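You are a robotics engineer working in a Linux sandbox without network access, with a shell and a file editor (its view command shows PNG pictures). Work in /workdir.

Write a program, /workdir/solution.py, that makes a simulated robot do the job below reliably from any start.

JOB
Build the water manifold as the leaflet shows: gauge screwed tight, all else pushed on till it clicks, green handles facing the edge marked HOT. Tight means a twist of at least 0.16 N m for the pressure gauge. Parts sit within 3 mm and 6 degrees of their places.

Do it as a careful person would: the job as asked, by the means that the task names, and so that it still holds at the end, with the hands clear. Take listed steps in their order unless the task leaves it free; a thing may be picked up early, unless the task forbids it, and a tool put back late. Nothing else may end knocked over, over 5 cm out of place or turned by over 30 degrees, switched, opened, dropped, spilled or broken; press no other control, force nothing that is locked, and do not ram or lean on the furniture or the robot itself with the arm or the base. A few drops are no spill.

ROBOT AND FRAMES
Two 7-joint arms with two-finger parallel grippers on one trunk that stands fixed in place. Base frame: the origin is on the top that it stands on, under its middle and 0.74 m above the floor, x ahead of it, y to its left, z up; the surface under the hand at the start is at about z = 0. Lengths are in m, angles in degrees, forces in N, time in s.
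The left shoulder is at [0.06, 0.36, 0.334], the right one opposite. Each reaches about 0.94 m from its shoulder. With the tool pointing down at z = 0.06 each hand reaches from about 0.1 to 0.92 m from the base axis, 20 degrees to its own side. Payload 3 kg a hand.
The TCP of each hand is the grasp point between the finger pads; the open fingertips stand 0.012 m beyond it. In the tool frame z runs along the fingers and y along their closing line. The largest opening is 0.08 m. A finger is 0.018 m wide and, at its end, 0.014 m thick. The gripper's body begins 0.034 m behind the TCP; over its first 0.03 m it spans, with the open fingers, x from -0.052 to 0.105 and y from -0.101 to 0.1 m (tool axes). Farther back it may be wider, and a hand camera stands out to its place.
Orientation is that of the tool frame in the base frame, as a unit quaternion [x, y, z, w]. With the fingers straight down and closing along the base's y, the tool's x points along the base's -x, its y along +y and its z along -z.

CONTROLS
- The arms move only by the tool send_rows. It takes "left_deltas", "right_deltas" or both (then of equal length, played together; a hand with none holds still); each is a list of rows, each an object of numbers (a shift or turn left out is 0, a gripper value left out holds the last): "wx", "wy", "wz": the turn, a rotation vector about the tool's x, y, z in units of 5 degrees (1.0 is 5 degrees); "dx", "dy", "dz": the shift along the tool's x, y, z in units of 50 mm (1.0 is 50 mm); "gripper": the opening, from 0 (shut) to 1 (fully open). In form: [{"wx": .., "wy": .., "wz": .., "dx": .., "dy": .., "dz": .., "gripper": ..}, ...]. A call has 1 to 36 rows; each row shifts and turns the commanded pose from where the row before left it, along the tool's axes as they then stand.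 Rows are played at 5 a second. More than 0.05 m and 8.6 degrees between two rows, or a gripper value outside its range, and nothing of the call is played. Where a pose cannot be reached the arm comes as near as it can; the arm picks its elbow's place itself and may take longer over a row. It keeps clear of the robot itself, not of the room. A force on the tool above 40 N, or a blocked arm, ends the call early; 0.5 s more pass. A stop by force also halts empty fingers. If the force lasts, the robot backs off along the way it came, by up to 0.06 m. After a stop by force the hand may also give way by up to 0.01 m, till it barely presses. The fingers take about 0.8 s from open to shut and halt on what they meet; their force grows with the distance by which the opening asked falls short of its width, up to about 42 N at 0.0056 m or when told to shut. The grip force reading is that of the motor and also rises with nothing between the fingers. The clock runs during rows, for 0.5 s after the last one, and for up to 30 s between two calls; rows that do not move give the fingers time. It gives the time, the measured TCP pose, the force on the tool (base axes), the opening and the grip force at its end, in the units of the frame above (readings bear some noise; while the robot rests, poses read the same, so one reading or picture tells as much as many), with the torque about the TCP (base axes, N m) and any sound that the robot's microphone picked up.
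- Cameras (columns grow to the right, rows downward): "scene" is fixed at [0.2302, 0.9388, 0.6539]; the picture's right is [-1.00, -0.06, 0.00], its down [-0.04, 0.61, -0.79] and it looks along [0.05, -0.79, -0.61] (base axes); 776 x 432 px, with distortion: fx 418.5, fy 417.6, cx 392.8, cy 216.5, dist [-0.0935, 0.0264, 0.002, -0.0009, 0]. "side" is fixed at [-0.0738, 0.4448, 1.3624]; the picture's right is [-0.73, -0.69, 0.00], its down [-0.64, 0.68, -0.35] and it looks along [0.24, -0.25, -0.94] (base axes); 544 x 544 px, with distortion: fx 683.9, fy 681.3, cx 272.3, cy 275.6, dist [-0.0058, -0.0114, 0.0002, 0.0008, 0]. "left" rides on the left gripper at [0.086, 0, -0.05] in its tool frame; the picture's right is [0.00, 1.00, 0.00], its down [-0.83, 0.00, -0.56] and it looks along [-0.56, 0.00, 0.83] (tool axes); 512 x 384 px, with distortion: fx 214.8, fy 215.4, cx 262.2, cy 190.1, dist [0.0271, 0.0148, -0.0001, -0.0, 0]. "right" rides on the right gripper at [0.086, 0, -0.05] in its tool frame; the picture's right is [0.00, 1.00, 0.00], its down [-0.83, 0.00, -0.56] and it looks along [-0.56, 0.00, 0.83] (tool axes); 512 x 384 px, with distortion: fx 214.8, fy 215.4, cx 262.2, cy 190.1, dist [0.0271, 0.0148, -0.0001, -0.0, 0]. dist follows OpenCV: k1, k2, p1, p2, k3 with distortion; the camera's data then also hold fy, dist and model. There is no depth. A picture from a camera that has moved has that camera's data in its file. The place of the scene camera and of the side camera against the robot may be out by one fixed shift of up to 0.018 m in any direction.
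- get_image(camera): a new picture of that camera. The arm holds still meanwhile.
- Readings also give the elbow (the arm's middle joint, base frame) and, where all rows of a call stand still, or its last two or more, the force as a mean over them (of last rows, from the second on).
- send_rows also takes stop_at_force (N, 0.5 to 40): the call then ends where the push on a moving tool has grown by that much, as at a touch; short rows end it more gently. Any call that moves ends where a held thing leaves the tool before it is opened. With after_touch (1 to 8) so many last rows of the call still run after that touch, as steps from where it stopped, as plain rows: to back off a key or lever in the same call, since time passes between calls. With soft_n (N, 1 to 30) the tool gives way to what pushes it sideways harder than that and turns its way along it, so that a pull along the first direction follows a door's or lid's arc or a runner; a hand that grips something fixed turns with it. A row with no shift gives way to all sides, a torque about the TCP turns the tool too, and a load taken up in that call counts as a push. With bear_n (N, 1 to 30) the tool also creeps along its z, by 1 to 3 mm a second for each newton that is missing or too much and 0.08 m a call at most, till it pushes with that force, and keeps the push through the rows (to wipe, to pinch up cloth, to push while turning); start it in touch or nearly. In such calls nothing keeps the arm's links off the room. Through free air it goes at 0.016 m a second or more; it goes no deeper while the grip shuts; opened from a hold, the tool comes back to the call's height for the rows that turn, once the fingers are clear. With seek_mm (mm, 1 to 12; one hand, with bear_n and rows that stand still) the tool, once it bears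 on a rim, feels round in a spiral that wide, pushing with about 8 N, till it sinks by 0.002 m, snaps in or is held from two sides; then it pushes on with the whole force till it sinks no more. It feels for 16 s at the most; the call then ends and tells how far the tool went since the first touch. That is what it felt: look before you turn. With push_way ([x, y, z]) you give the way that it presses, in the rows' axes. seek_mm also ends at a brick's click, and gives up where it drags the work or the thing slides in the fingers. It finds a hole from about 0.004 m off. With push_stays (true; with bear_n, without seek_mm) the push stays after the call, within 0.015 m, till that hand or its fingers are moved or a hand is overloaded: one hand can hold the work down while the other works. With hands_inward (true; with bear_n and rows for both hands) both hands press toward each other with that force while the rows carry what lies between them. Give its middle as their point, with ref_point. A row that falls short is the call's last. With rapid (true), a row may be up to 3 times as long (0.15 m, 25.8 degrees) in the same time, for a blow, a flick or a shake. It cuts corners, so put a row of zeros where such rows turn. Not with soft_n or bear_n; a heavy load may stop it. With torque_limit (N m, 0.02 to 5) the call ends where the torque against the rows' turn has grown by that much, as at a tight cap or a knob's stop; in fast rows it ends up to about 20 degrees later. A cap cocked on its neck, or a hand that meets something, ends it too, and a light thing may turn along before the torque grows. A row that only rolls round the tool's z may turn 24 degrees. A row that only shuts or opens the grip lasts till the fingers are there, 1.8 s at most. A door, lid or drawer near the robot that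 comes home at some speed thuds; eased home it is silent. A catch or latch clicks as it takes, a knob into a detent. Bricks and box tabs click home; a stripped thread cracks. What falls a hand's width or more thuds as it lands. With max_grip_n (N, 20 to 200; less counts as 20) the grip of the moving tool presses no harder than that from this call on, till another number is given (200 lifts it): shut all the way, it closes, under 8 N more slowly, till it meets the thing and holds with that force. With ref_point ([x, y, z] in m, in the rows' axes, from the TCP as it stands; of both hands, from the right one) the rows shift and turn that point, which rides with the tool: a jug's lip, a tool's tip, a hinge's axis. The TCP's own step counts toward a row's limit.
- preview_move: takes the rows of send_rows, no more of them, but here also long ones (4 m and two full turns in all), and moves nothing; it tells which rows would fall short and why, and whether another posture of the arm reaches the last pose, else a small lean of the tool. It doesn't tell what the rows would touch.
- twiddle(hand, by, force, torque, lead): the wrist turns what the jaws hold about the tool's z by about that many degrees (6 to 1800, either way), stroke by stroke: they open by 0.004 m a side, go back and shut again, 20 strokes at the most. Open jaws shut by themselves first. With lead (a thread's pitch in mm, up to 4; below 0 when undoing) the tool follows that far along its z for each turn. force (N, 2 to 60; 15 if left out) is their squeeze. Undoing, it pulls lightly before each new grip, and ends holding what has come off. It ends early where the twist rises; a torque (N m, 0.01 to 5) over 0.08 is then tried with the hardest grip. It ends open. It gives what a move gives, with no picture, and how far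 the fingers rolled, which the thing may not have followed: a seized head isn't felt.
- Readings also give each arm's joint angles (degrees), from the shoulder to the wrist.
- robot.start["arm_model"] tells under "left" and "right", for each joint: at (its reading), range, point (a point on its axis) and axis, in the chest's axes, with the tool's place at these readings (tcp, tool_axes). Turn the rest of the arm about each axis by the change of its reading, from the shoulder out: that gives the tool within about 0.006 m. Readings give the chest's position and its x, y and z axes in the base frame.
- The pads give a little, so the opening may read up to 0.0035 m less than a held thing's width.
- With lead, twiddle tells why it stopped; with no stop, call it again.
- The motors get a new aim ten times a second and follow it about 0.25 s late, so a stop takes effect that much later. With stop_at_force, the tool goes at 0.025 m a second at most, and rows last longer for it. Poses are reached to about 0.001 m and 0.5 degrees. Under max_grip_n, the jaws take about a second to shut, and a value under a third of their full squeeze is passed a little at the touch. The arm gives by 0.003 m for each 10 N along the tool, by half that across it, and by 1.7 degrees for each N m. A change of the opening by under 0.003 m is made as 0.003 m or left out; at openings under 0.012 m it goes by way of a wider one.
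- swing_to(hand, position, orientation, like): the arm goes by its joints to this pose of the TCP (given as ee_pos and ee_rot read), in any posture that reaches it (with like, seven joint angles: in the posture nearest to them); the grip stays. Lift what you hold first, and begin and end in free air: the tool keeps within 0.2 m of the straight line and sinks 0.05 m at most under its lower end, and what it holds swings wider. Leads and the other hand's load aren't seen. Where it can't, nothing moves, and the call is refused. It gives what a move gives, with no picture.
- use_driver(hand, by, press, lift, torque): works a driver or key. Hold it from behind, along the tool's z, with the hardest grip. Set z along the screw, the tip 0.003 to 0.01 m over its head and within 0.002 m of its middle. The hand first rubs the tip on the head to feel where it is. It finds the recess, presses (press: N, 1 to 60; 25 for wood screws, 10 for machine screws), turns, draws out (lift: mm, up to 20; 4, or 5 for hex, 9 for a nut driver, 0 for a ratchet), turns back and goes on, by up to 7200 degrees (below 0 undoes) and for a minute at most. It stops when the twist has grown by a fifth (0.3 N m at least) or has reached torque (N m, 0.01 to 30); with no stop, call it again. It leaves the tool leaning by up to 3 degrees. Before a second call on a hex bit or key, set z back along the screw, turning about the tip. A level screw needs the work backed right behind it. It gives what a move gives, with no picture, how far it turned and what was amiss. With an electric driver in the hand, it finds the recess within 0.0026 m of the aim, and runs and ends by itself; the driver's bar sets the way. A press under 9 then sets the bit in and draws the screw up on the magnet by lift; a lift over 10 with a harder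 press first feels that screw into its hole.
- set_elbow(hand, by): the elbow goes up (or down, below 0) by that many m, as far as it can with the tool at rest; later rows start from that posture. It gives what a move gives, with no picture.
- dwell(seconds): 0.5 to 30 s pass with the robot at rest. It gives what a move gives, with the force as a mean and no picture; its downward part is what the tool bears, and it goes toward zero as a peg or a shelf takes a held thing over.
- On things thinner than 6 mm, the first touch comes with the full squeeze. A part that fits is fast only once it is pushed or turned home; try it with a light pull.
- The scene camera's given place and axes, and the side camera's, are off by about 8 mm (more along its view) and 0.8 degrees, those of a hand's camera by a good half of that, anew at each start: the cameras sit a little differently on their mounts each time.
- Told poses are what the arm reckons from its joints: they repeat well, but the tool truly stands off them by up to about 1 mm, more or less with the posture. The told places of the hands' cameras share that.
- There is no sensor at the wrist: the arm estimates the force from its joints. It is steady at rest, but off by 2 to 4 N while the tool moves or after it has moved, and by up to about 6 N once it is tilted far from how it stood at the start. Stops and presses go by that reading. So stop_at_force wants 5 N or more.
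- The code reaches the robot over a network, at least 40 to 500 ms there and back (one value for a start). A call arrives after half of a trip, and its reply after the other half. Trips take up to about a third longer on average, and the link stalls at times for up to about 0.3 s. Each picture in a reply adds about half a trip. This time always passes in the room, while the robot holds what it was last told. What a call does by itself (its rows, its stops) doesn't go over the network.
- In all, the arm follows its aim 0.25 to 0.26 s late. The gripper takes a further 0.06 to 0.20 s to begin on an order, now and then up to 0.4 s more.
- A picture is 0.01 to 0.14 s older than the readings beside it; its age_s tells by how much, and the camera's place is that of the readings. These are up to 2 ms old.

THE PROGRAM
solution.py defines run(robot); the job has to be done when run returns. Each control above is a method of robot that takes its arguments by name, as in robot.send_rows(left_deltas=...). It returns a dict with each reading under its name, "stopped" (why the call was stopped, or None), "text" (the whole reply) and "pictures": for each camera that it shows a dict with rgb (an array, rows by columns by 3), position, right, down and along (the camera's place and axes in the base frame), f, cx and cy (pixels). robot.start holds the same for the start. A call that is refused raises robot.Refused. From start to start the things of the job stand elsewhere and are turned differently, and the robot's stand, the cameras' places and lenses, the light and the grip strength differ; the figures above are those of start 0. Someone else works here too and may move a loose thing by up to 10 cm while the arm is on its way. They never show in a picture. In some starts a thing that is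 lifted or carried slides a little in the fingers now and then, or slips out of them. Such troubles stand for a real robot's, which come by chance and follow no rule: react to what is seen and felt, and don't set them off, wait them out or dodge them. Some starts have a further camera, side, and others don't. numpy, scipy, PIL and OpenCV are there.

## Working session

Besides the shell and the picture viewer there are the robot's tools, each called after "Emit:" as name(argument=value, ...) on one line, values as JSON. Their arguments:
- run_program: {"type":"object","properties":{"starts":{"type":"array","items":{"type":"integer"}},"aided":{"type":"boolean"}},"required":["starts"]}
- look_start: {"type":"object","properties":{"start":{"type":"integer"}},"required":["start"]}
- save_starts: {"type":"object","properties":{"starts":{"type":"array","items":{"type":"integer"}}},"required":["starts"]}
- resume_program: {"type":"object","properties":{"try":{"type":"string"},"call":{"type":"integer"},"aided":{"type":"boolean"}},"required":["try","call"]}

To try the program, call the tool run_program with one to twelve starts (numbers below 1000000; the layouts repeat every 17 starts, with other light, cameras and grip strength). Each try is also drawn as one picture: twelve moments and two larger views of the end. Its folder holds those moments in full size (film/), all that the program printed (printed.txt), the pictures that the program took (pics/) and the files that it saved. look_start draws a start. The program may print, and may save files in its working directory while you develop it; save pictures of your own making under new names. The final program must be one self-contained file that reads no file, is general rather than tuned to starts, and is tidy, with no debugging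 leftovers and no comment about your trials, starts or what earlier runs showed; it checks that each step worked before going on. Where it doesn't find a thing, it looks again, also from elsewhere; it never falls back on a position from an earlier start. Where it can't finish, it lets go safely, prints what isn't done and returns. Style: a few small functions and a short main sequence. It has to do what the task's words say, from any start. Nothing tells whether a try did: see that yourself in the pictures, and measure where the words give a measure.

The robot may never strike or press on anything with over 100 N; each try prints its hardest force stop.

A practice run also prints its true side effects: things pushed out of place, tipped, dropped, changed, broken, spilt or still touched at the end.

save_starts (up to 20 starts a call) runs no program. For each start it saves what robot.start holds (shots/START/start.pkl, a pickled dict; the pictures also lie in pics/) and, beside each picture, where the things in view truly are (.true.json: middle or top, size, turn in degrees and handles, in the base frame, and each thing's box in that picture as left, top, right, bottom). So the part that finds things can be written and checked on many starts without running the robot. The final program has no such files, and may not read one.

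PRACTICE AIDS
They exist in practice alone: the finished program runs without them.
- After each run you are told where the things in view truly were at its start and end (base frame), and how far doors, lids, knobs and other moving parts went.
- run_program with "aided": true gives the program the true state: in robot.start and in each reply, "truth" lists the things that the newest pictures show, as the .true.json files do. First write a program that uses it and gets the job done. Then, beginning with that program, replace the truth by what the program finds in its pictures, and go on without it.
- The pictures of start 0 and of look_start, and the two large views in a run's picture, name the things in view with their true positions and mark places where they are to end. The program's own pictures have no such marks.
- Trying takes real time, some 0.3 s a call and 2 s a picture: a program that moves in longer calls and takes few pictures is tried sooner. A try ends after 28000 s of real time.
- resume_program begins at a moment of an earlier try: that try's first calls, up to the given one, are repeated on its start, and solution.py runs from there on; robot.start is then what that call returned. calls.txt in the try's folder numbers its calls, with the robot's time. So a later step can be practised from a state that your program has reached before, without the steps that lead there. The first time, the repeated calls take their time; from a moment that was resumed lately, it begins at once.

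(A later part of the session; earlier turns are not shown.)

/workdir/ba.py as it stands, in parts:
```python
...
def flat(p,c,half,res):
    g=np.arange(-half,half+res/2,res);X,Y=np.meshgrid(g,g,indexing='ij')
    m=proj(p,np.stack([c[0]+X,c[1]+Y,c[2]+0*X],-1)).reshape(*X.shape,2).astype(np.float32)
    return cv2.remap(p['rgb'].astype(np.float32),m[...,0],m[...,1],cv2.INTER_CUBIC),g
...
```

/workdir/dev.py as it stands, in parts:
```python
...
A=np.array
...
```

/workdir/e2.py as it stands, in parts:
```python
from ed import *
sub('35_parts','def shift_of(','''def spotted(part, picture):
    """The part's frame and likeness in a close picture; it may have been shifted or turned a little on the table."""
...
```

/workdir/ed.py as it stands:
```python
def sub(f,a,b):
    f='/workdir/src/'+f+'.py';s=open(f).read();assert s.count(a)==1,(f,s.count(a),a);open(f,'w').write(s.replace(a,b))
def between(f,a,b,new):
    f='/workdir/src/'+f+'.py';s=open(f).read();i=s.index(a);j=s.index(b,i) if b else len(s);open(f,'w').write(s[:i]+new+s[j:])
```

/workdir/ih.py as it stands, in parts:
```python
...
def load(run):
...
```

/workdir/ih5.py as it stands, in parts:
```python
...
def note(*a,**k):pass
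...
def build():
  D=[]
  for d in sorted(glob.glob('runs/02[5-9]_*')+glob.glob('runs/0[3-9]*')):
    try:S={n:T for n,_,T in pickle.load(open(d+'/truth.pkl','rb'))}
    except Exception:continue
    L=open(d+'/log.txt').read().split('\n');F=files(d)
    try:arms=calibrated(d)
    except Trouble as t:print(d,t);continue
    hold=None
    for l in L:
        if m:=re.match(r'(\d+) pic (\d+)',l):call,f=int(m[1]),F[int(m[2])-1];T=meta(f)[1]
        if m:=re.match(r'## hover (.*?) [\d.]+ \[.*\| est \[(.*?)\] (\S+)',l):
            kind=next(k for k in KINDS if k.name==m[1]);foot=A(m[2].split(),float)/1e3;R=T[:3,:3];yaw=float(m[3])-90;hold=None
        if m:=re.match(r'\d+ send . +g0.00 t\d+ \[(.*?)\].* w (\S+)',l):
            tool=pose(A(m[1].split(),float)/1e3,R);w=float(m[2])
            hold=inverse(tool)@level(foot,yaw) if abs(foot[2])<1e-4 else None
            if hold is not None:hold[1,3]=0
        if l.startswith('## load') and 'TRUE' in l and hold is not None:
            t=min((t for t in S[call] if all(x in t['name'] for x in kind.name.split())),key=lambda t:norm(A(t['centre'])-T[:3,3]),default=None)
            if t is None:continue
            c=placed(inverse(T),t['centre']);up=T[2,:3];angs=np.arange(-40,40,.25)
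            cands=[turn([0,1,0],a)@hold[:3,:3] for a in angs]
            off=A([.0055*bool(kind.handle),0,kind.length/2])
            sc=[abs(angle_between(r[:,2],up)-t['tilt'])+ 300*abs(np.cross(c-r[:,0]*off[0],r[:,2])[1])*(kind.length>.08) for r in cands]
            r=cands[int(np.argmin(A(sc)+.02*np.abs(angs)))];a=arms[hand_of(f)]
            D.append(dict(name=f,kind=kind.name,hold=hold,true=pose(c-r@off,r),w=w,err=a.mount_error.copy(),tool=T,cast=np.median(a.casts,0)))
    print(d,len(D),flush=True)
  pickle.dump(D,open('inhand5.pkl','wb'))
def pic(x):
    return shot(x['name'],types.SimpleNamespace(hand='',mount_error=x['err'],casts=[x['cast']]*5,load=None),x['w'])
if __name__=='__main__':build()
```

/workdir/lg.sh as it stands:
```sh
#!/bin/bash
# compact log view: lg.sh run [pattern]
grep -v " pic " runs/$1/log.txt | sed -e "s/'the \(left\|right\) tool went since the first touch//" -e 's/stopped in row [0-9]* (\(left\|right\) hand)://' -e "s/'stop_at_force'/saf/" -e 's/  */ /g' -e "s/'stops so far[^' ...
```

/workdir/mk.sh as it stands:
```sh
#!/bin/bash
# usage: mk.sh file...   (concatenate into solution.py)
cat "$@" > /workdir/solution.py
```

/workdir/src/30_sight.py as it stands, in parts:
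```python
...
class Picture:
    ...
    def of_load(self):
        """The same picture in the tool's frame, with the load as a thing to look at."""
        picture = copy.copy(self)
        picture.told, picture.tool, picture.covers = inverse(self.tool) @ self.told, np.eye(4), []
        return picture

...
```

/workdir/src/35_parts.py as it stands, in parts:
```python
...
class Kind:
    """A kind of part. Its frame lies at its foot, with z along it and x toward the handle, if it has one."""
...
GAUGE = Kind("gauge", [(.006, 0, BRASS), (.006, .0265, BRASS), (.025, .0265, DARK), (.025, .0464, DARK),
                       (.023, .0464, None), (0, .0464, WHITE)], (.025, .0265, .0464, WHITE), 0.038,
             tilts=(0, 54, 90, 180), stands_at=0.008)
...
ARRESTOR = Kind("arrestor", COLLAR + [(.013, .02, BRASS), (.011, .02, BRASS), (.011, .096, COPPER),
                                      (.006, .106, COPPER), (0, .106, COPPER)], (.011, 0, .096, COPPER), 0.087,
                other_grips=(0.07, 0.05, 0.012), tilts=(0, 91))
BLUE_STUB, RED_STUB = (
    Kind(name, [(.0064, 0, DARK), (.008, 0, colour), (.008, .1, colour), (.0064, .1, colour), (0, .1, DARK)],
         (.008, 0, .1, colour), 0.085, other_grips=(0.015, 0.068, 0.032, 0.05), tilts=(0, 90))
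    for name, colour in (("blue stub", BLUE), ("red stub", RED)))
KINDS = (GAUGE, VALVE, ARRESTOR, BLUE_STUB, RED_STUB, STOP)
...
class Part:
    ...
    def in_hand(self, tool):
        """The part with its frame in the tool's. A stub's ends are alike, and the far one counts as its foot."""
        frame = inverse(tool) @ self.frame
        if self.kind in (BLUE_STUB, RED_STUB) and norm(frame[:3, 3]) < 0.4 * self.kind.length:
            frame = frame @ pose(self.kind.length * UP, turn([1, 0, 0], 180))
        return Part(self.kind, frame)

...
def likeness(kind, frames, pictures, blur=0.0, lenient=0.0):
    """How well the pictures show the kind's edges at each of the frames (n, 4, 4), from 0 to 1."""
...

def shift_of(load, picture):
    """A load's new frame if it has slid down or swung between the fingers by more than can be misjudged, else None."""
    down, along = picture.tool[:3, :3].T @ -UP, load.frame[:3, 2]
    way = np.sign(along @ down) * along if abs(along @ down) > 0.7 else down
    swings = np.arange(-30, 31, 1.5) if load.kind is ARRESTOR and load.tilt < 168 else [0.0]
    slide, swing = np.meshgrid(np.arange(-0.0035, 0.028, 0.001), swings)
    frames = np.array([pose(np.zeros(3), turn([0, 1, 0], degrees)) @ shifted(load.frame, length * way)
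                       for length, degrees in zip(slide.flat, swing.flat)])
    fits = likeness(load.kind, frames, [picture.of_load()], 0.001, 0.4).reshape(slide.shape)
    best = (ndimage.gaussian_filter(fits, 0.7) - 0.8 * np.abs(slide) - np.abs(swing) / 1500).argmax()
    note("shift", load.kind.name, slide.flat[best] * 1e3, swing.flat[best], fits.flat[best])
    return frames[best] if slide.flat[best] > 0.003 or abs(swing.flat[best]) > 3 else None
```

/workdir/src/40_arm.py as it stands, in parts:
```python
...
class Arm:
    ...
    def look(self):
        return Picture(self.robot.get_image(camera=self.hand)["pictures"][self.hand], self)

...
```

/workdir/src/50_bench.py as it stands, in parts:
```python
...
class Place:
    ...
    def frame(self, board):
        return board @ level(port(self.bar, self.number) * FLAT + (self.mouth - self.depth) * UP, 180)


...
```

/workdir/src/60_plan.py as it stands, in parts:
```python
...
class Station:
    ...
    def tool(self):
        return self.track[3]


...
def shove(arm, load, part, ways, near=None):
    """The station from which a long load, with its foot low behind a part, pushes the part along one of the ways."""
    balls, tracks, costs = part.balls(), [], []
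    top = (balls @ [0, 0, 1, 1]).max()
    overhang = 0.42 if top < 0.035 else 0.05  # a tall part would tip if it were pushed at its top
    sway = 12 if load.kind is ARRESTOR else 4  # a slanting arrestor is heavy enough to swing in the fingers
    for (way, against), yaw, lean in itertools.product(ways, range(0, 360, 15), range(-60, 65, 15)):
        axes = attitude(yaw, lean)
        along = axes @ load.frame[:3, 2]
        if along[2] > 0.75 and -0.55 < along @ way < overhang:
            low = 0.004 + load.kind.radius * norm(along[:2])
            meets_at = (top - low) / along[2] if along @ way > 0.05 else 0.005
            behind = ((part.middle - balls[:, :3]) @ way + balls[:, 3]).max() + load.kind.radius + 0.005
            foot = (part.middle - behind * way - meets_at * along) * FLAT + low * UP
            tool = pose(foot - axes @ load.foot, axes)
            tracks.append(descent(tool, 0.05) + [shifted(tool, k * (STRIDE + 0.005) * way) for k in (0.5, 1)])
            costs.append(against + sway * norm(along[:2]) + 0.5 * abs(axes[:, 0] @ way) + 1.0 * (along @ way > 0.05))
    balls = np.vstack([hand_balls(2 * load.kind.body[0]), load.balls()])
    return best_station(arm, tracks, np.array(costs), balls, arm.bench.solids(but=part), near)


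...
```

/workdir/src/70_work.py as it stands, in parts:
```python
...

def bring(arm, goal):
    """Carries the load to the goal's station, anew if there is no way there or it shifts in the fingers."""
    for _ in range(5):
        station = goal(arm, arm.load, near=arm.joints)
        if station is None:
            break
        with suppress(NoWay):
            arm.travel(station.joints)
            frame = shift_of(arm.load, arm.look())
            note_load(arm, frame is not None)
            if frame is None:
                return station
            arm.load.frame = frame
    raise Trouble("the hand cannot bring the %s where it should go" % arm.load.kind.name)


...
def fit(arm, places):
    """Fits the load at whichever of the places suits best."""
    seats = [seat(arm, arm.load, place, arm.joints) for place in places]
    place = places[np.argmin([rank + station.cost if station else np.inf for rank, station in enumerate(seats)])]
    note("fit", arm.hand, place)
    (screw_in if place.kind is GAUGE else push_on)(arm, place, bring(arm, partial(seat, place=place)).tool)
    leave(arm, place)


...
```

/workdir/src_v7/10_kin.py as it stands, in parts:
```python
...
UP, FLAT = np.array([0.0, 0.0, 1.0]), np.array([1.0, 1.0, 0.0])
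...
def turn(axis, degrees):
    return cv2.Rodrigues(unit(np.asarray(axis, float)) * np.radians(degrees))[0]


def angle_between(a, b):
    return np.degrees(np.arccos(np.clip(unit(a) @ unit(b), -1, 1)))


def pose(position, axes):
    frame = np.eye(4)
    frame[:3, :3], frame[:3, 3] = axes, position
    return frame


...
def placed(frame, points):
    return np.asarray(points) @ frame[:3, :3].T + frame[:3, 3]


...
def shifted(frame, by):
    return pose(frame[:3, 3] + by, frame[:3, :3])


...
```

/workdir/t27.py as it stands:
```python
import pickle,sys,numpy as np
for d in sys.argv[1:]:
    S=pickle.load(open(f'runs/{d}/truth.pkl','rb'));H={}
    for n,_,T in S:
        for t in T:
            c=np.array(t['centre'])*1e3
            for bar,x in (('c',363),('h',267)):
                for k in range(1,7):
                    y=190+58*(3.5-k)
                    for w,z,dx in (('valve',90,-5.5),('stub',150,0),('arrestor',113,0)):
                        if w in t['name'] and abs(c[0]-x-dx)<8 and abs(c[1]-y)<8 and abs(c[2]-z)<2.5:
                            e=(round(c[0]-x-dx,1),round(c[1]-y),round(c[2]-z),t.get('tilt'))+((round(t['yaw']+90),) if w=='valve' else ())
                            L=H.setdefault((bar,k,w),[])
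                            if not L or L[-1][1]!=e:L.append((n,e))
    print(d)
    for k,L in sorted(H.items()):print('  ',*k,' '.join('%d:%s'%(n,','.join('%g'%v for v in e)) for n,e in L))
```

```bash
cd /workdir && python ih5.py | tail -1 && cat > ih9.py <<'EOF'
from ih5 import *
D=pickle.load(open('inhand5.pkl','rb'))
def est(k,hold,p,blur,len_):
    down,along=p.tool[:3,:3].T@-UP,hold[:3,2]
    slide,swing=np.meshgrid(np.arange(-.0035,.028,.001),np.arange(-30,31,1.5))
    fr=A([pose(np.zeros(3),turn([0,1,0],w))@shifted(hold,-s*along) for s,w in zip(slide.flat,swing.flat)])
    f=ndimage.gaussian_filter(likeness(k,fr,[p.of_load()],blur,len_).reshape(slide.shape),.7)
    return f,slide,swing,fr
if __name__=='__main__':
  R=[]
  for x in D:
    if 'stub' not in x['kind']:continue
    h,t=x['hold'],x['true'];sw=Rot.from_matrix(t[:3,:3]@h[:3,:3].T).as_rotvec(degrees=True)[1]
    k=next(k for k in KINDS if k.name==x['kind']);g=placed(inverse(h),np.zeros(3));d=placed(t,g)*1e3@h[:3,:3]
    p=pic(x);f,S,W,fr=est(k,h,p,.001,.4);g=f-.8*np.abs(S)-np.abs(W)/1500;b=g.argmax();b0=np.where(W==0,g,-1).argmax()
    R.append((x['name'],f,h,t,sw))
    if abs(sw)>3 or abs(W.flat[b])>3:print(x['name'][5:-4].replace('/pics','').ljust(22),'lean',round(angle_between(h[:3,2],-UP)),'true sw %5.1f sl %3.0f | sw %5.1f sl %4.1f gain %.3f err %.1f | err0 %.1f'%(sw,-d[2],W.flat[b],S.flat[b]*1e3,g.flat[b]-g.flat[b0],norm(fr[b][:3,3]-t[:3,3])*1e3,norm(fr[b0][:3,3]-t[:3,3])*1e3))
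  print(len(R))
EOF
python ih9.py
```

```text
runs/029_start67 509
025_start10/577_left   lean 30 true sw  -0.2 sl  -0 | sw   4.5 sl  1.5 gain 0.014 err 7.1 | err0 1.0
025_start10/605_left   lean 0 true sw  -0.0 sl  -0 | sw  -6.0 sl -0.5 gain 0.015 err 10.4 | err0 1.7
025_start10/659_left   lean 30 true sw   0.0 sl  -0 | sw  -4.5 sl  0.5 gain 0.006 err 7.3 | err0 1.1
025_start14/583_left   lean 30 true sw  -0.3 sl  -1 | sw  -9.0 sl -3.5 gain 0.042 err 11.1 | err0 2.5
025_start14/609_left   lean 15 true sw   0.0 sl   1 | sw -10.5 sl -1.5 gain 0.019 err 12.9 | err0 3.0
025_start14/638_left   lean 30 true sw  -0.3 sl   1 | sw   6.0 sl  0.5 gain 0.007 err 11.4 | err0 3.4
025_start14/695_left   lean 42 true sw   0.0 sl  -1 | sw   4.5 sl  2.5 gain 0.017 err 8.3 | err0 1.5
025_start15/968_left   lean 30 true sw  -0.3 sl  -0 | sw   6.0 sl  1.5 gain 0.024 err 9.8 | err0 0.9
025_start5/448_left    lean 30 true sw   0.0 sl  -0 | sw  -9.0 sl -2.5 gain 0.023 err 12.1 | err0 1.6
025_start5/508_left    lean 30 true sw   0.0 sl  -0 | sw -10.5 sl -3.5 gain 0.009 err 14.5 | err0 1.7
026_start11/162_left   lean 42 true sw   0.2 sl  -1 | sw  -4.5 sl  0.5 gain 0.021 err 7.7 | err0 2.4
026_start11/173_left   lean 42 true sw  -6.7 sl   1 | sw  -9.0 sl  4.5 gain 0.102 err 5.6 | err0 12.9
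026_start11/176_left   lean 42 true sw  -6.7 sl   1 | sw  -9.0 sl  4.5 gain 0.112 err 5.7 | err0 12.4
026_start11/185_left   lean 42 true sw   2.3 sl  -0 | sw  -4.5 sl  1.5 gain 0.044 err 9.4 | err0 4.4
026_start12/162_left   lean 42 true sw   0.2 sl  -0 | sw  -4.5 sl  0.5 gain 0.029 err 8.0 | err0 2.2
026_start12/174_left   lean 42 true sw  -4.0 sl  -1 | sw  -6.0 sl  1.5 gain 0.068 err 4.7 | err0 7.1
026_start12/177_left   lean 42 true sw  -4.0 sl  -0 | sw  -6.0 sl  1.5 gain 0.076 err 4.6 | err0 6.8
026_start13/615_left   lean 15 true sw  -0.2 sl  -0 | sw  -9.0 sl -1.5 gain 0.022 err 12.5 | err0 1.1
026_start13/643_left   lean 15 true sw  -0.2 sl  -0 | sw  -7.5 sl -2.5 gain 0.023 err 10.4 | err0 0.8
026_start13/673_left   lean 30 true sw   0.3 sl  23 | sw  -6.0 sl 27.5 gain 0.063 err 12.6 | err0 0.7
026_start13/675_left   lean 30 true sw  -0.0 sl  23 | sw  -6.0 sl 27.5 gain 0.070 err 13.0 | err0 0.9
026_start13/701_left   lean 30 true sw  -0.0 sl  12 | sw  -6.0 sl 10.5 gain 0.039 err 10.6 | err0 1.0
026_start13/703_left   lean 30 true sw  -0.0 sl  12 | sw  -7.5 sl 13.5 gain 0.018 err 12.8 | err0 0.8
026_start16/597_left   lean 15 true sw   0.2 sl  -0 | sw  -7.5 sl -3.5 gain 0.009 err 12.1 | err0 1.0
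026_start16/655_left   lean 30 true sw   0.0 sl  -0 | sw   6.0 sl  1.5 gain 0.031 err 9.2 | err0 0.9
026_start16/682_left   lean 30 true sw   0.0 sl  18 | sw  -6.0 sl 21.5 gain 0.058 err 11.8 | err0 2.0
026_start16/684_left   lean 30 true sw   0.0 sl  18 | sw  -6.0 sl 21.5 gain 0.040 err 11.3 | err0 1.6
026_start16/709_left   lean 30 true sw   0.3 sl  -0 | sw  -6.0 sl  0.5 gain 0.015 err 9.9 | err0 2.0
026_start16/740_left   lean 30 true sw  -0.7 sl  23 | sw  -4.5 sl 26.5 gain 0.037 err 9.0 | err0 2.1
026_start16/742_left   lean 30 true sw   1.0 sl  22 | sw  -4.5 sl 26.5 gain 0.034 err 10.6 | err0 2.5
026_start6/159_left    lean 42 true sw  -0.0 sl  -1 | sw  -4.5 sl -1.5 gain 0.003 err 5.6 | err0 1.8
026_start6/172_left    lean 42 true sw  -0.0 sl  -0 | sw  -4.5 sl -1.5 gain 0.010 err 5.9 | err0 0.9
026_start7/194_left    lean 42 true sw  -0.0 sl  -1 | sw  -4.5 sl -0.5 gain 0.041 err 6.4 | err0 1.3
026_start8/163_left    lean 42 true sw  -6.0 sl   0 | sw   4.5 sl -3.5 gain 0.101 err 15.3 | err0 9.1
027_start11/169_left   lean 42 true sw  -0.0 sl  -1 | sw  -4.5 sl  0.5 gain 0.018 err 7.3 | err0 3.1
027_start11/507_left   lean 15 true sw  -0.2 sl  -0 | sw  -9.0 sl -3.5 gain 0.013 err 13.3 | err0 0.5
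027_start11/566_left   lean 30 true sw   0.0 sl  -0 | sw   4.5 sl  0.5 gain 0.011 err 6.8 | err0 0.6
027_start5/611_left    lean 30 true sw  -0.0 sl  -0 | sw   4.5 sl  0.5 gain 0.009 err 7.2 | err0 0.7
027_start5/684_left    lean 30 true sw   0.0 sl  -0 | sw   4.5 sl  0.5 gain 0.024 err 7.3 | err0 0.8
027_start6/184_left    lean 42 true sw   0.3 sl  -0 | sw  -4.5 sl -0.5 gain 0.020 err 6.6 | err0 1.7
027_start6/186_left    lean 42 true sw   0.3 sl  -0 | sw  -4.5 sl -0.5 gain 0.023 err 6.4 | err0 2.0
027_start6/517_left    lean 15 true sw  -0.0 sl  -0 | sw -12.0 sl -2.5 gain 0.017 err 16.3 | err0 2.0
027_start6/545_left    lean 15 true sw   0.0 sl  -0 | sw -10.5 sl -2.5 gain 0.020 err 13.6 | err0 2.5
027_start6/575_left    lean 30 true sw   0.3 sl  -1 | sw   6.0 sl -0.5 gain 0.026 err 10.9 | err0 3.4
027_start6/600_left    lean 30 true sw  -0.3 sl   0 | sw   4.5 sl -0.5 gain 0.009 err 8.5 | err0 2.6
027_start6/627_left    lean 30 true sw  -0.2 sl  -1 | sw   4.5 sl -0.5 gain 0.027 err 8.9 | err0 3.0
027_start6/657_left    lean 30 true sw  -0.3 sl  -1 | sw   4.5 sl -0.5 gain 0.013 err 8.2 | err0 2.2
027_start7/166_left    lean 42 true sw  -0.0 sl  -1 | sw  -4.5 sl  0.5 gain 0.016 err 6.2 | err0 2.6
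027_start7/183_left    lean 42 true sw  -0.0 sl  -0 | sw  -4.5 sl  0.5 gain 0.065 err 6.6 | err0 2.0
027_start7/527_left    lean 15 true sw   0.0 sl   0 | sw   4.5 sl  0.5 gain 0.007 err 8.4 | err0 2.0
027_start7/586_left    lean 30 true sw   0.0 sl  -0 | sw   4.5 sl  0.5 gain 0.013 err 7.5 | err0 1.0
027_start7/638_left    lean 30 true sw  -0.0 sl  -0 | sw   4.5 sl  0.5 gain 0.007 err 8.3 | err0 2.0
028_start42/193_left   lean 42 true sw   0.3 sl   0 | sw  -4.5 sl -2.5 gain 0.026 err 6.3 | err0 1.2
028_start42/209_left   lean 42 true sw   0.0 sl  -0 | sw  -4.5 sl -2.5 gain 0.051 err 5.8 | err0 1.5
028_start42/656_left   lean 30 true sw  -0.3 sl  -0 | sw  -7.5 sl -3.5 gain 0.031 err 9.2 | err0 2.8
028_start42/872_left   lean 30 true sw  -0.3 sl  -0 | sw   6.0 sl  0.5 gain 0.019 err 10.3 | err0 1.9
028_start42/897_left   lean 30 true sw   0.0 sl  -0 | sw   6.0 sl -0.5 gain 0.017 err 10.8 | err0 2.3
028_start42/924_left   lean 30 true sw  -0.0 sl  -0 | sw   7.5 sl  0.5 gain 0.039 err 13.8 | err0 2.8
028_start42/954_left   lean 30 true sw  -0.0 sl  -0 | sw   4.5 sl -0.5 gain 0.015 err 8.6 | err0 3.0
028_start44/691_left   lean 15 true sw   0.0 sl  -1 | sw  -6.0 sl -3.5 gain 0.021 err 7.3 | err0 2.1
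028_start44/749_left   lean 30 true sw  -0.5 sl  -1 | sw   4.5 sl  0.5 gain 0.014 err 8.3 | err0 1.5
028_start44/800_left   lean 30 true sw  -0.0 sl  -0 | sw   9.0 sl  0.5 gain 0.004 err 15.0 | err0 2.3
028_start44/830_left   lean 30 true sw   0.0 sl  -0 | sw   7.5 sl  0.5 gain 0.014 err 13.3 | err0 2.6
028_start46/500_left   lean 15 true sw   0.0 sl  -0 | sw  -9.0 sl -3.5 gain 0.012 err 13.6 | err0 0.5
028_start48/944_left   lean 15 true sw  -0.0 sl   0 | sw  -7.5 sl -2.5 gain 0.018 err 11.2 | err0 1.0
028_start48/972_left   lean 15 true sw  -0.0 sl   0 | sw  -4.5 sl -1.5 gain 0.009 err 6.4 | err0 0.8
028_start48/1002_left  lean 30 true sw   0.2 sl  -0 | sw   4.5 sl  1.5 gain 0.008 err 6.7 | err0 0.5
028_start48/1026_left  lean 30 true sw  -0.7 sl  -0 | sw   4.5 sl  1.5 gain 0.012 err 6.9 | err0 0.8
028_start48/1052_left  lean 30 true sw   0.5 sl  -0 | sw   6.0 sl  1.5 gain 0.018 err 9.0 | err0 0.2
028_start49/448_left   lean 30 true sw   0.0 sl  -0 | sw  -9.0 sl -3.5 gain 0.014 err 13.6 | err0 1.1
028_start49/514_left   lean 42 true sw  -0.2 sl  -0 | sw  -9.0 sl -3.5 gain 0.005 err 14.1 | err0 2.8
028_start49/543_left   lean 42 true sw  -1.0 sl  -0 | sw  -6.0 sl -0.5 gain 0.013 err 8.3 | err0 1.9
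028_start49/556_left   lean 42 true sw  -1.3 sl  -1 | sw  -4.5 sl  0.5 gain 0.033 err 5.8 | err0 3.3
028_start49/980_left   lean 30 true sw  -0.0 sl  -0 | sw   6.0 sl  0.5 gain 0.025 err 8.7 | err0 0.5
028_start49/1005_left  lean 30 true sw   0.3 sl  -0 | sw -10.5 sl -2.5 gain 0.014 err 15.6 | err0 0.7
028_start49/1031_left  lean 30 true sw   0.0 sl  -1 | sw   6.0 sl  1.5 gain 0.022 err 8.7 | err0 0.4
028_start49/1062_left  lean 30 true sw  -0.0 sl  -1 | sw   6.0 sl  0.5 gain 0.018 err 8.8 | err0 1.0
028_start51/513_left   lean 15 true sw  -0.3 sl  -0 | sw  -7.5 sl -3.5 gain 0.001 err 8.6 | err0 3.3
028_start51/572_left   lean 30 true sw  -0.0 sl  -1 | sw   6.0 sl -0.5 gain 0.033 err 11.0 | err0 2.7
028_start51/625_left   lean 30 true sw   0.0 sl  -0 | sw   4.5 sl -0.5 gain 0.013 err 8.5 | err0 2.3
028_start51/656_left   lean 30 true sw   0.3 sl  -1 | sw   4.5 sl -0.5 gain 0.002 err 8.3 | err0 1.7
029_start56/181_left   lean 30 true sw -12.5 sl  -1 | sw -10.5 sl  0.5 gain 0.042 err 4.1 | err0 20.5
029_start56/183_left   lean 30 true sw -12.7 sl  -0 | sw -10.5 sl  0.5 gain 0.043 err 4.4 | err0 20.9
029_start56/203_left   lean 30 true sw -13.0 sl  -1 | sw -15.0 sl -0.5 gain 0.016 err 2.2 | err0 21.4
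029_start56/218_left   lean 30 true sw -16.0 sl  -0 | sw -15.0 sl -0.5 gain 0.067 err 1.2 | err0 24.4
029_start56/232_left   lean 30 true sw -14.0 sl  -1 | sw -15.0 sl -0.5 gain 0.073 err 1.2 | err0 22.4
029_start56/242_left   lean 30 true sw -16.7 sl  -0 | sw -21.0 sl -3.5 gain 0.097 err 6.9 | err0 26.6
029_start56/663_left   lean 15 true sw  -0.0 sl  -0 | sw -12.0 sl -3.5 gain 0.014 err 16.7 | err0 2.1
029_start56/694_left   lean 15 true sw   0.0 sl  -0 | sw  -7.5 sl -3.5 gain 0.020 err 11.1 | err0 1.5
029_start56/726_left   lean 30 true sw   0.2 sl  -0 | sw   7.5 sl  1.5 gain 0.030 err 12.0 | err0 0.8
029_start56/753_left   lean 30 true sw  -0.0 sl  -0 | sw   4.5 sl  0.5 gain 0.004 err 7.9 | err0 1.6
029_start56/782_left   lean 30 true sw  -0.3 sl  -0 | sw   4.5 sl  0.5 gain 0.024 err 8.1 | err0 1.6
029_start65/530_left   lean 15 true sw   0.0 sl  -1 | sw  -6.0 sl -3.5 gain 0.041 err 8.8 | err0 1.0
029_start65/561_left   lean 15 true sw  -0.3 sl  -1 | sw  -6.0 sl -3.5 gain 0.025 err 8.6 | err0 1.0
029_start65/593_left   lean 30 true sw   0.3 sl  -1 | sw   6.0 sl  1.5 gain 0.007 err 9.0 | err0 1.0
029_start65/620_left   lean 30 true sw  -0.3 sl  -1 | sw   4.5 sl  0.5 gain 0.002 err 7.9 | err0 1.2
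029_start66/197_left   lean 30 true sw   6.0 sl  15 | sw  -3.0 sl 15.5 gain 0.014 err 12.9 | err0 7.7
029_start66/201_left   lean 30 true sw   6.0 sl  15 | sw  -1.5 sl 15.5 gain 0.004 err 10.5 | err0 7.9
029_start66/210_left   lean 30 true sw   5.0 sl  15 | sw  -1.5 sl 15.5 gain 0.016 err 9.4 | err0 6.8
029_start66/309_left   lean 30 true sw   0.0 sl  -0 | sw  -7.5 sl -3.5 gain 0.024 err 10.0 | err0 1.8
029_start66/665_left   lean 15 true sw  -0.3 sl  -0 | sw  -6.0 sl -3.5 gain 0.004 err 7.4 | err0 2.4
029_start66/727_left   lean 30 true sw   0.2 sl  -1 | sw   4.5 sl -0.5 gain 0.025 err 8.2 | err0 1.9
029_start66/755_left   lean 30 true sw  -0.0 sl  -0 | sw  -7.5 sl -3.5 gain 0.021 err 9.3 | err0 2.8
029_start66/783_left   lean 30 true sw  -0.0 sl  -0 | sw   6.0 sl  0.5 gain 0.012 err 10.6 | err0 1.7
029_start66/816_left   lean 30 true sw   0.3 sl   0 | sw   4.5 sl -0.5 gain 0.016 err 8.6 | err0 2.6
029_start67/204_left   lean 30 true sw   0.0 sl  -1 | sw   6.0 sl  0.5 gain 0.016 err 9.1 | err0 1.3
029_start67/246_left   lean 30 true sw  -4.2 sl  -0 | sw  -1.5 sl -0.5 gain 0.006 err 3.9 | err0 6.2
029_start67/262_left   lean 30 true sw  -4.0 sl  -1 | sw -12.0 sl -3.5 gain 0.046 err 11.2 | err0 6.9
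029_start67/615_left   lean 15 true sw  -0.0 sl  -0 | sw -12.0 sl -1.5 gain 0.029 err 17.5 | err0 1.4
029_start67/646_left   lean 15 true sw  -0.0 sl  -1 | sw -12.0 sl -1.5 gain 0.007 err 16.9 | err0 1.0
029_start67/677_left   lean 30 true sw  -0.0 sl  -0 | sw   6.0 sl  1.5 gain 0.031 err 9.7 | err0 1.0
029_start67/733_left   lean 30 true sw   0.0 sl  -0 | sw   4.5 sl  0.5 gain 0.017 err 7.2 | err0 0.9
029_start67/765_left   lean 30 true sw   0.2 sl  -0 | sw   6.0 sl  0.5 gain 0.012 err 10.6 | err0 2.2
181
```

```bash
cd /workdir && cat > e3.py <<'EOF'
from ed import *
between('35_parts','def shift_of(',None,'''def shift_of(load, picture, swayed):
    """A load's new frame if it has slid down or swung between the fingers by more than can be misjudged, else None.

    A stub's swing shows only if it is wide, and is looked for only if the stub may have hung out of plumb.
    """
    down, along = picture.tool[:3, :3].T @ -UP, load.frame[:3, 2]
    way = np.sign(along @ down) * along if abs(along @ down) > 0.7 else down
    may_swing = load.tilt < 168 and (load.kind is ARRESTOR or load.kind in STUBS and swayed)
    slide, swing = np.meshgrid(np.arange(-0.0035, 0.028, 0.001), np.arange(-30, 31, 1.5) if may_swing else [0.0])
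    frames = np.array([pose(np.zeros(3), turn([0, 1, 0], degrees)) @ shifted(load.frame, length * way)
                       for length, degrees in zip(slide.flat, swing.flat)])
    fits = likeness(load.kind, frames, [picture.of_load()], 0.001, 0.4).reshape(slide.shape)
    doubt = 0.8 * np.abs(slide) + np.abs(swing) / 1500
    if load.kind in STUBS:
        doubt += np.where(np.abs(swing) > 10, 0.035, np.abs(swing))
    best = (ndimage.gaussian_filter(fits, 0.7) - doubt).argmax()
    note("shift", load.kind.name, slide.flat[best] * 1e3, swing.flat[best], fits.flat[best])
    return frames[best] if slide.flat[best] > 0.003 or abs(swing.flat[best]) > 3 else None
''')
sub('35_parts','''BLUE_STUB, RED_STUB = (
    Kind(name,''','''STUBS = BLUE_STUB, RED_STUB = tuple(
    Kind(name,''')
sub('35_parts','if self.kind in (BLUE_STUB, RED_STUB) and','if self.kind in STUBS and')
sub('70_work','def bring(arm, goal):','def bring(arm, goal, swayed=True):')
sub('70_work','shift_of(arm.load, arm.look())','shift_of(arm.load, arm.look(), swayed)')
sub('70_work','''    (screw_in if place.kind is GAUGE else push_on)(arm, place, bring(arm, partial(seat, place=place)).tool)''','''    home = bring(arm, partial(seat, place=place), swayed=False).tool
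    (screw_in if place.kind is GAUGE else push_on)(arm, place, home)''')
sub('60_plan',"sway = 12 if load.kind is ARRESTOR else 4  # a slanting arrestor is heavy enough to swing in the fingers","sway = 12 if load.kind is ARRESTOR else 6  # a slanting load may swing in the fingers, the more so if heavy")
EOF
python e3.py
cat > ih10.py <<'EOF'
from ih5 import *
D=pickle.load(open('inhand5.pkl','rb'));n=0
for x in D:
    if 'stub' not in x['kind']:continue
    h,t=x['hold'],x['true'];k=next(k for k in KINDS if k.name==x['kind']);p=pic(x)
    e=[norm(((h if (F:=shift_of(Part(k,h),p,s)) is None else F)[:3,3]-t[:3,3]))*1e3 for s in (False,True)]
    if abs(e[0]-e[1])>1:print(x['name'][5:-4],np.round(e,1))
EOF
python ih10.py; ./mk.sh src/[0-9]*.py
```

```text
026_start11/pics/173_left [12.9  7.3]
026_start11/pics/176_left [12.4  7.6]
026_start8/pics/163_left [ 8.4 23.9]
026_start8/pics/175_left [ 4.5 20. ]
029_start56/pics/181_left [20.5  4.1]
029_start56/pics/183_left [20.9  4.4]
029_start56/pics/218_left [24.4  1.2]
029_start56/pics/232_left [22.4  1.2]
029_start56/pics/242_left [26.6  6.9]
029_start67/pics/262_left [ 6.8 11.2]
```

Emit:
run_program(starts=[68,76,78,81], aided=true)

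```text
start 68: the program ran to its end; ended at 1161 s after 666 calls; force stops 0; side effects: none; picture: runs/030_start68/film.png
truly, at the start (base frame, m): copper hammer arrestor middle [0.235, -0.195, 0.053], turned -98.0 degrees; green-handled valve middle [0.144, -0.061, 0.03], turned -78.0 degrees; red pipe stub middle [0.23, 0.58, 0.05], turned -90.0 degrees; brass end stop middle [0.167, 0.455, 0.015], turned -112.0 degrees; green-handled valve middle [0.167, -0.128, 0.03], turned -65.0 degrees; red pipe stub middle [0.285, 0.53, 0.05], turned -90.0 degrees; green-handled valve middle [0.234, -0.092, 0.03], turned -103.0 degrees; red pipe stub middle [0.34, 0.58, 0.05], turned -90.0 degrees; brass end stop middle [0.266, 0.434, 0.015], turned -106.0 degrees; copper hammer arrestor middle [0.3, -0.195, 0.053], turned -98.0 degrees; green-handled valve middle [0.294, -0.106, 0.03], turned -69.0 degrees; blue pipe stub middle [0.23, 0.53, 0.05], turned -90.0 degrees; green-handled valve middle [0.302, -0.047, 0.03], turned -84.0 degrees; blue pipe stub middle [0.285, 0.58, 0.05], turned -90.0 degrees; green-handled valve middle [0.368, -0.067, 0.03], turned -73.0 degrees; blue pipe stub middle [0.34, 0.53, 0.05], turned -90.0 degrees
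truly, at the end (base frame, m): copper hammer arrestor middle [0.267, 0.335, 0.113], turned -113.0 degrees; green-handled valve middle [0.357, 0.219, 0.09], turned -90.0 degrees; red pipe stub middle [0.267, 0.103, 0.15], turned -135.0 degrees; brass end stop middle [0.267, 0.219, 0.075], turned 3.0 degrees; green-handled valve middle [0.261, 0.103, 0.09], turned -92.0 degrees; red pipe stub middle [0.267, 0.162, 0.15], turned -120.0 degrees; green-handled valve middle [0.357, 0.161, 0.09], turned -90.0 degrees; red pipe stub middle [0.267, 0.278, 0.15], turned -130.0 degrees; brass end stop middle [0.267, 0.045, 0.075], turned 134.0 degrees; copper hammer arrestor middle [0.363, 0.335, 0.113], turned -99.0 degrees; green-handled valve middle [0.261, 0.277, 0.09], turned -89.0 degrees; blue pipe stub middle [0.363, 0.162, 0.15], turned -135.0 degrees; green-handled valve middle [0.261, 0.161, 0.09], turned -90.0 degrees; blue pipe stub middle [0.363, 0.219, 0.15], turned -150.0 degrees; green-handled valve middle [0.357, 0.277, 0.09], turned -90.0 degrees; blue pipe stub middle [0.363, 0.277, 0.15], turned -150.0 degrees
Not done: nothing

start 76: the program ran to its end; ended at 1354 s after 771 calls; force stops 0; side effects: none; picture: runs/030_start76/film.png
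truly, at the start (base frame, m): copper hammer arrestor middle [0.235, -0.195, 0.053], turned -98.0 degrees; green-handled valve middle [0.091, 0.036, 0.03], turned -101.0 degrees; red pipe stub middle [0.23, 0.58, 0.05], turned -90.0 degrees; brass end stop middle [0.212, 0.462, 0.015], turned -95.0 degrees; green-handled valve middle [0.136, -0.058, 0.03], turned -55.0 degrees; red pipe stub middle [0.285, 0.53, 0.05], turned -90.0 degrees; green-handled valve middle [0.199, -0.082, 0.03], turned -88.0 degrees; red pipe stub middle [0.34, 0.58, 0.05], turned -90.0 degrees; brass end stop middle [0.267, 0.451, 0.015], turned -90.0 degrees; copper hammer arrestor middle [0.3, -0.195, 0.053], turned -98.0 degrees; green-handled valve middle [0.289, -0.123, 0.03], turned -71.0 degrees; blue pipe stub middle [0.23, 0.53, 0.05], turned -90.0 degrees; green-handled valve middle [0.47, -0.07, 0.03], turned -88.0 degrees; blue pipe stub middle [0.285, 0.58, 0.05], turned -90.0 degrees; green-handled valve middle [0.39, -0.116, 0.03], turned -66.0 degrees; blue pipe stub middle [0.34, 0.53, 0.05], turned -90.0 degrees
truly, at the end (base frame, m): copper hammer arrestor middle [0.267, 0.335, 0.113], turned -113.0 degrees; green-handled valve middle [0.261, 0.161, 0.09], turned -93.0 degrees; red pipe stub middle [0.267, 0.103, 0.15], turned -135.0 degrees; brass end stop middle [0.267, 0.219, 0.075], turned -178.0 degrees; green-handled valve middle [0.357, 0.161, 0.09], turned -88.0 degrees; red pipe stub middle [0.267, 0.161, 0.151], turned -120.0 degrees; green-handled valve middle [0.357, 0.219, 0.09], turned -90.0 degrees; red pipe stub middle [0.267, 0.277, 0.15], turned -139.0 degrees; brass end stop middle [0.267, 0.045, 0.075], turned 152.0 degrees; copper hammer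 arrestor middle [0.363, 0.335, 0.113], turned -99.0 degrees; green-handled valve middle [0.261, 0.277, 0.09], turned -89.0 degrees; blue pipe stub middle [0.363, 0.161, 0.15], turned -135.0 degrees; green-handled valve middle [0.261, 0.103, 0.09], turned -90.0 degrees; blue pipe stub middle [0.364, 0.219, 0.15], turned -150.0 degrees; green-handled valve middle [0.357, 0.277, 0.09], turned -90.0 degrees; blue pipe stub middle [0.363, 0.277, 0.15], turned -151.0 degrees
Not done: nothing

start 78: the program ran to its end; ended at 1360 s after 766 calls; force stops 1, the hardest at 40 N; side effects: none; picture: runs/030_start78/film.png
truly, at the start (base frame, m): copper hammer arrestor middle [0.235, -0.195, 0.053], turned -98.0 degrees; green-handled valve middle [0.144, 0.079, 0.03], turned -97.0 degrees; red pipe stub middle [0.23, 0.58, 0.05], turned -90.0 degrees; brass end stop middle [0.16, 0.44, 0.015], turned -115.0 degrees; green-handled valve middle [0.198, -0.117, 0.03], turned -119.0 degrees; red pipe stub middle [0.285, 0.53, 0.05], turned -90.0 degrees; green-handled valve middle [0.425, -0.09, 0.03], turned -112.0 degrees; red pipe stub middle [0.34, 0.58, 0.05], turned -90.0 degrees; brass end stop middle [0.277, 0.476, 0.015], turned -85.0 degrees; copper hammer arrestor middle [0.3, -0.195, 0.053], turned -98.0 degrees; green-handled valve middle [0.263, -0.103, 0.03], turned -126.0 degrees; blue pipe stub middle [0.23, 0.53, 0.05], turned -90.0 degrees; green-handled valve middle [0.349, -0.063, 0.03], turned -103.0 degrees; blue pipe stub middle [0.285, 0.58, 0.05], turned -90.0 degrees; green-handled valve middle [0.346, -0.127, 0.03], turned -72.0 degrees; blue pipe stub middle [0.34, 0.53, 0.05], turned -90.0 degrees
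truly, at the end (base frame, m): copper hammer arrestor middle [0.267, 0.335, 0.113], turned -128.0 degrees; green-handled valve middle [0.357, 0.219, 0.09], turned -89.0 degrees; red pipe stub middle [0.267, 0.103, 0.15], turned -135.0 degrees; brass end stop middle [0.267, 0.219, 0.075], turned -13.0 degrees; green-handled valve middle [0.261, 0.103, 0.09], turned -91.0 degrees; red pipe stub middle [0.267, 0.162, 0.15], turned -120.0 degrees; green-handled valve middle [0.357, 0.277, 0.09], turned -92.0 degrees; red pipe stub middle [0.267, 0.277, 0.15], turned -111.0 degrees; brass end stop middle [0.267, 0.045, 0.075], turned 155.0 degrees; copper hammer arrestor middle [0.363, 0.335, 0.113], turned -99.0 degrees; green-handled valve middle [0.261, 0.161, 0.09], turned -93.0 degrees; blue pipe stub middle [0.363, 0.162, 0.15], turned -136.0 degrees; green-handled valve middle [0.261, 0.277, 0.09], turned -94.0 degrees; blue pipe stub middle [0.363, 0.22, 0.15], turned -151.0 degrees; green-handled valve middle [0.357, 0.161, 0.09], turned -92.0 degrees; blue pipe stub middle [0.362, 0.277, 0.15], turned -139.0 degrees
Setback: the valve slipped out of the right hand
Not done: nothing

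start 81: the program ran to its end; ended at 1320 s after 660 calls; force stops 0; side effects: none; picture: runs/030_start81/film.png
truly, at the start (base frame, m): copper hammer arrestor middle [0.235, -0.195, 0.053], turned -98.0 degrees; green-handled valve middle [0.144, -0.025, 0.03], turned -121.0 degrees; red pipe stub middle [0.23, 0.58, 0.05], turned -90.0 degrees; brass end stop middle [0.16, 0.459, 0.015], turned -124.0 degrees; green-handled valve middle [0.093, -0.085, 0.03], turned -89.0 degrees; red pipe stub middle [0.285, 0.53, 0.05], turned -90.0 degrees; green-handled valve middle [0.306, -0.055, 0.03], turned -69.0 degrees; red pipe stub middle [0.34, 0.58, 0.05], turned -90.0 degrees; brass end stop middle [0.284, 0.469, 0.015], turned -65.0 degrees; copper hammer arrestor middle [0.3, -0.195, 0.053], turned -98.0 degrees; green-handled valve middle [0.217, -0.066, 0.03], turned -116.0 degrees; blue pipe stub middle [0.23, 0.53, 0.05], turned -90.0 degrees; green-handled valve middle [0.477, 0.044, 0.03], turned -105.0 degrees; blue pipe stub middle [0.285, 0.58, 0.05], turned -90.0 degrees; green-handled valve middle [0.399, -0.096, 0.03], turned -99.0 degrees; blue pipe stub middle [0.34, 0.53, 0.05], turned -90.0 degrees
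truly, at the end (base frame, m): copper hammer arrestor middle [0.267, 0.335, 0.113], turned -113.0 degrees; green-handled valve middle [0.358, 0.219, 0.09], turned -91.0 degrees; red pipe stub middle [0.267, 0.102, 0.151], turned -135.0 degrees; brass end stop middle [0.267, 0.045, 0.075], turned 4.0 degrees; green-handled valve middle [0.261, 0.161, 0.09], turned -92.0 degrees; red pipe stub middle [0.267, 0.161, 0.15], turned -120.0 degrees; green-handled valve middle [0.261, 0.103, 0.09], turned -90.0 degrees; red pipe stub middle [0.268, 0.277, 0.151], turned -130.0 degrees; brass end stop middle [0.267, 0.219, 0.075], turned 25.0 degrees; copper hammer arrestor middle [0.363, 0.335, 0.113], turned -99.0 degrees; green-handled valve middle [0.357, 0.161, 0.09], turned -93.0 degrees; blue pipe stub middle [0.364, 0.161, 0.15], turned -136.0 degrees; green-handled valve middle [0.261, 0.277, 0.09], turned -89.0 degrees; blue pipe stub middle [0.364, 0.219, 0.151], turned -151.0 degrees; green-handled valve middle [0.358, 0.277, 0.09], turned -91.0 degrees; blue pipe stub middle [0.364, 0.277, 0.151], turned -151.0 degrees
Not done: nothing
```

```bash
cd /workdir; for r in 68 76 78 81; do echo == $r; ./lg.sh 030_start$r 'SLID|TROUBLE|stick|correct|pushed False|put down|passed its limit|cpu|REF' 130; done; ./lg.sh 030_start78 'handle' 110; python t27.py 030_start78 | grep valve
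```

```text
== 68
## stick left red stub
## put down [0.338 0.58 0. ] 0.027
## correct right end stop on hot port 3
## correct right valve on hot port 2
## correct left valve on hot port 5
cpu 154
== 76
## correct right end stop on hot port 6
## stick left red stub
## load red stub SLID TRUE [-1.4 -0.6 -0.4] tilt 3
## put down [0.341 0.581 0. ] 0.252
220 swing_to REFUSED it found no way there; nothing moved
## REF left [-29.0, -18.0, 22.0, 157.0, -96.0, -11.0, -128.0] [-27.0, -23.0, 32.0, 161.0, -58.0, 5.0, -101.0]
## correct right end stop on hot port 3
## stick left red stub
## put down [0.339 0.581 0. ] 0.079
cpu 207
== 78
## stick left red stub
## put down [0.339 0.581 0. ] 0.179
198 send l t458 [266.1 219.1 80. ] F [-1.5 0.4 4.2] w 0.026 36.9 ['heard: snap', ' the force on the tool passed its limit at 40 N 
## correct right end stop on hot port 3
## TROUBLE the valve slipped out of the right hand 
## correct right valve on cold port 4
## correct right valve on hot port 5
## put down [ 0.47 -0.148 0.013] 90.0
## load blue stub SLID TRUE [ 0.8 -0. -20.3] tilt 1
cpu 279
== 81
## stick left red stub
## put down [0.338 0.579 0. ] 0.077
cpu 150
## handle 2.319 | est [362.7 279.1 60. ] 267.8 true ed valve [357. 278. 90.] -92.0 1
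## handle 4.826 | est [363.4 162.7 60. ] 265.3 true ed valve [358. 162. 90.] -94.0 2
## handle 1.043 | est [363.9 163.7 60. ] 269.0 true ed valve [358. 162. 90.] -92.0 2
## handle 0.176 | est [363.2 220.5 60. ] -89.7 true ed valve [358. 219. 90.] -89.0 1
## handle 4.506 | est [266.7 104.1 60. ] 265.6 true ed valve [262. 104. 91.] -94.0 1
## handle 1.812 | est [267.6 105.1 60. ] 268.3 true ed valve [261. 104. 90.] -91.0 2
## handle 1.204 | est [267.1 162. 60. ] 268.9 true ed valve [262. 161. 91.] -93.0 1
## handle 3.47 | est [265.7 278.6 60. ] 266.6 true ed valve [261. 278. 90.] -94.0 1
   c 2 valve 243:0.5,1,0,1,-2 244:-0.5,1,0,1,-2 613:0.5,0,0,1,-2 614:-0.5,0,0,1,-2
   c 3 valve 357:0.5,0,1,2,1 358:0.5,0,0,1,1 643:-0.5,0,0,1,1
   c 4 valve 310:0.5,1,1,2,-4 312:0.5,1,0,2,-4 322:0.5,1,0,2,-2 669:-0.5,1,0,2,-2 670:-0.5,1,0,1,-2 672:0.5,0,0,1,-2 674:-0.5,0,0,1,-2
   h 2 valve 506:-0.5,0,2,1,-4 507:-0.5,0,0,0,-4 508:-0.5,1,0,1,-4 695:-0.5,1,0,0,-4 697:-0.5,1,0,1,-4 698:0.5,0,0,1,-4 700:-0.5,1,0,1,-4 701:-0.5,0,0,0,-4
   h 4 valve 440:0.5,0,1,2,-3 441:0.5,0,1,1,-3 726:0.5,0,0,2,-3 727:0.5,0,0,1,-3 728:-0.5,0,0,0,-3
   h 5 valve 390:0.5,0,1,2,-4 391:0.5,1,1,1,-4 407:0.5,1,0,2,-4 408:-0.5,1,0,2,-1 755:-0.5,0,0,1,-1 757:-0.5,0,0,0,-1 758:0.5,0,0,1,-1 759:-0.5,0,0,1,-1 760:-0.5,0,0,0,-1
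```

```bash
cd /workdir && ./lg.sh 030_start68 . 150 | grep -B14 -A12 "correct right end stop" | grep -v shift; ./lg.sh 030_start78 . 220 | grep -B12 -A1 "correct right end stop" | grep -v shift;  for r in runs/02[789]_*; do echo -n "$r:$(grep -c 'correct .* end stop' $r/log.txt) "; done
```

```text
## fit left end stop on hot port 3
## TREE 13
## load end stop TRUE [ 0.9 -0.9 -0.1] tilt 0
189 send l {saf: 12} t460 [266.4 220.6 103. ] F [-1.2 0.3 0.4] w 0.0264 30.0 
190 send l t461 [266.3 220.5 99.3] F [-0.2 1.1 1.4] w 0.0264 30.2 
191 send l t462 [265.9 220.2 95.6] F [ 0.3 -0.1 1.1] w 0.0264 30.2 
192 send l t463 [266. 220.2 91.7] F [0. 0.9 1.2] w 0.0264 30.3 
193 send l t464 [266.1 220.1 84.3] F [ 0.4 -0.8 -0.3] w 0.0264 30.2 
194 send l t466 [266.1 219.9 79.9] F [-1.6 0.6 13.2] w 0.0264 30.2 ['heard: snap']
## pushed True [ 0.031 -0.363 -0.3 ]
195 send l t467 [266. 220.1 83.3] F [ 0.1 -1.6 -0.8] w 0.0264 29.8 ['heard: pop']
196 send l g0.52 t468 [266. 220.1 83.3] F [-0.6 -0.8 -0.2] w 0.0425 0.1 
197 send l {saf: 24} t471 [265.5 220.3 131.7] F [-0.3 0.6 0.7] w 0.0425 0.1 
## correct right end stop on hot port 3
198 send r g0.52 t473 [ 481.6 -359.6 428.1] F [ 1.6 -1. -0.2] w 0.0418 0.1 
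## hover end stop 0.3 [0.266 0.22 0.06 ] | est [268.1 220. 60. ] 270.0 true end stop [267. 219. 76.] 3.0 0
207 send r t487 [267.7 219.8 150.2] F [ 1.1 -0.7 0.4] w 0.0418 0.1 
208 send r {saf: 12} t490 [268. 219.8 79.9] F [-1. -0.9 2. ] w 0.0418 0.0 
209 send r g0.00 t492 [268.1 219.6 80.4] F [-0.7 -2. 2.3] w 0.026 30.1 
210 send r t493 [268.4 219.7 80.1] F [-4.2 -9.4 18.3] w 0.026 29.9 
211 send r t494 [268.2 219.6 79.1] F [ -4. -10.3 24. ] w 0.026 30.0 ['heard: snap']
212 send r t495 [268.2 219.5 79.1] F [ 0.3 2.1 -4.7] w 0.026 29.7 
213 send r g0.52 t497 [268.2 219.5 79. ] F [-1. -0.6 1.3] w 0.0418 0.0 
214 send r {saf: 24} t499 [267.8 218.9 131.5] F [-2.6 -0.2 -0.2] w 0.0418 0.1 
215 send r g0.52 t501 [267.8 218.9 131.3] F [-2.5 -0.3 -0.2] w 0.0418 0.0 
## OFF right [ 17. -2. 27. 150. 2. 31. 7.] [ 13. 0. -13. -0. -0. 0. 0.]
## load end stop TRUE [1.5 0.2 0.1] tilt 0
192 send l {saf: 12} t451 [267.6 219.8 103.4] F [-1.1 -0.9 1.3] w 0.026 37.2 
193 send l t452 [267.4 220. 99.5] F [-0.6 -0.4 1.6] w 0.026 36.7 
194 send l t453 [266.7 219.3 96.7] F [-3.6 -1.7 7.1] w 0.026 37.1 
195 send l t454 [266.6 219.4 92.7] F [-2.8 -1.7 2.9] w 0.026 36.9 
196 send l t455 [266.4 219.3 89. ] F [-3.5 -3.1 3.9] w 0.026 36.9 
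197 send l t457 [266.5 219.3 81.7] F [-5. -3.3 4.4] w 0.026 37.1 
198 send l t458 [266.1 219.1 80. ] F [-1.5 0.4 4.2] w 0.026 36.9 ['heard: snap', ' the force on the tool passed its limit at 40 N (the readings are from after the stop)']
## pushed True [-0.844 -1.021 -0.3 ]
199 send l t459 [266.8 219.4 82.9] F [-3. -1.4 0. ] w 0.026 36.5 ['heard: pop']
200 send l g0.52 t460 [267.1 220.1 83.1] F [-2. 0.4 0.8] w 0.0422 0.1 
201 send l {saf: 24} t463 [266.7 220.1 132. ] F [-1.2 0.6 -1.3] w 0.0422 0.1 
## correct right end stop on hot port 3
202 send r g0.52 t465 [ 481.4 -360. 428.5] F [ 0.6 -0.2 -0.9] w 0.042 0.1 
runs/027_start11:0 runs/027_start5:0 runs/027_start6:1 runs/027_start7:1 runs/028_start42:2 runs/028_start44:0 runs/028_start46:1 runs/028_start48:0 runs/028_start49:0 runs/028_start51:1 runs/029_start56:0 runs/029_start65:1 runs/029_start66:0 runs/029_start67:2 
```

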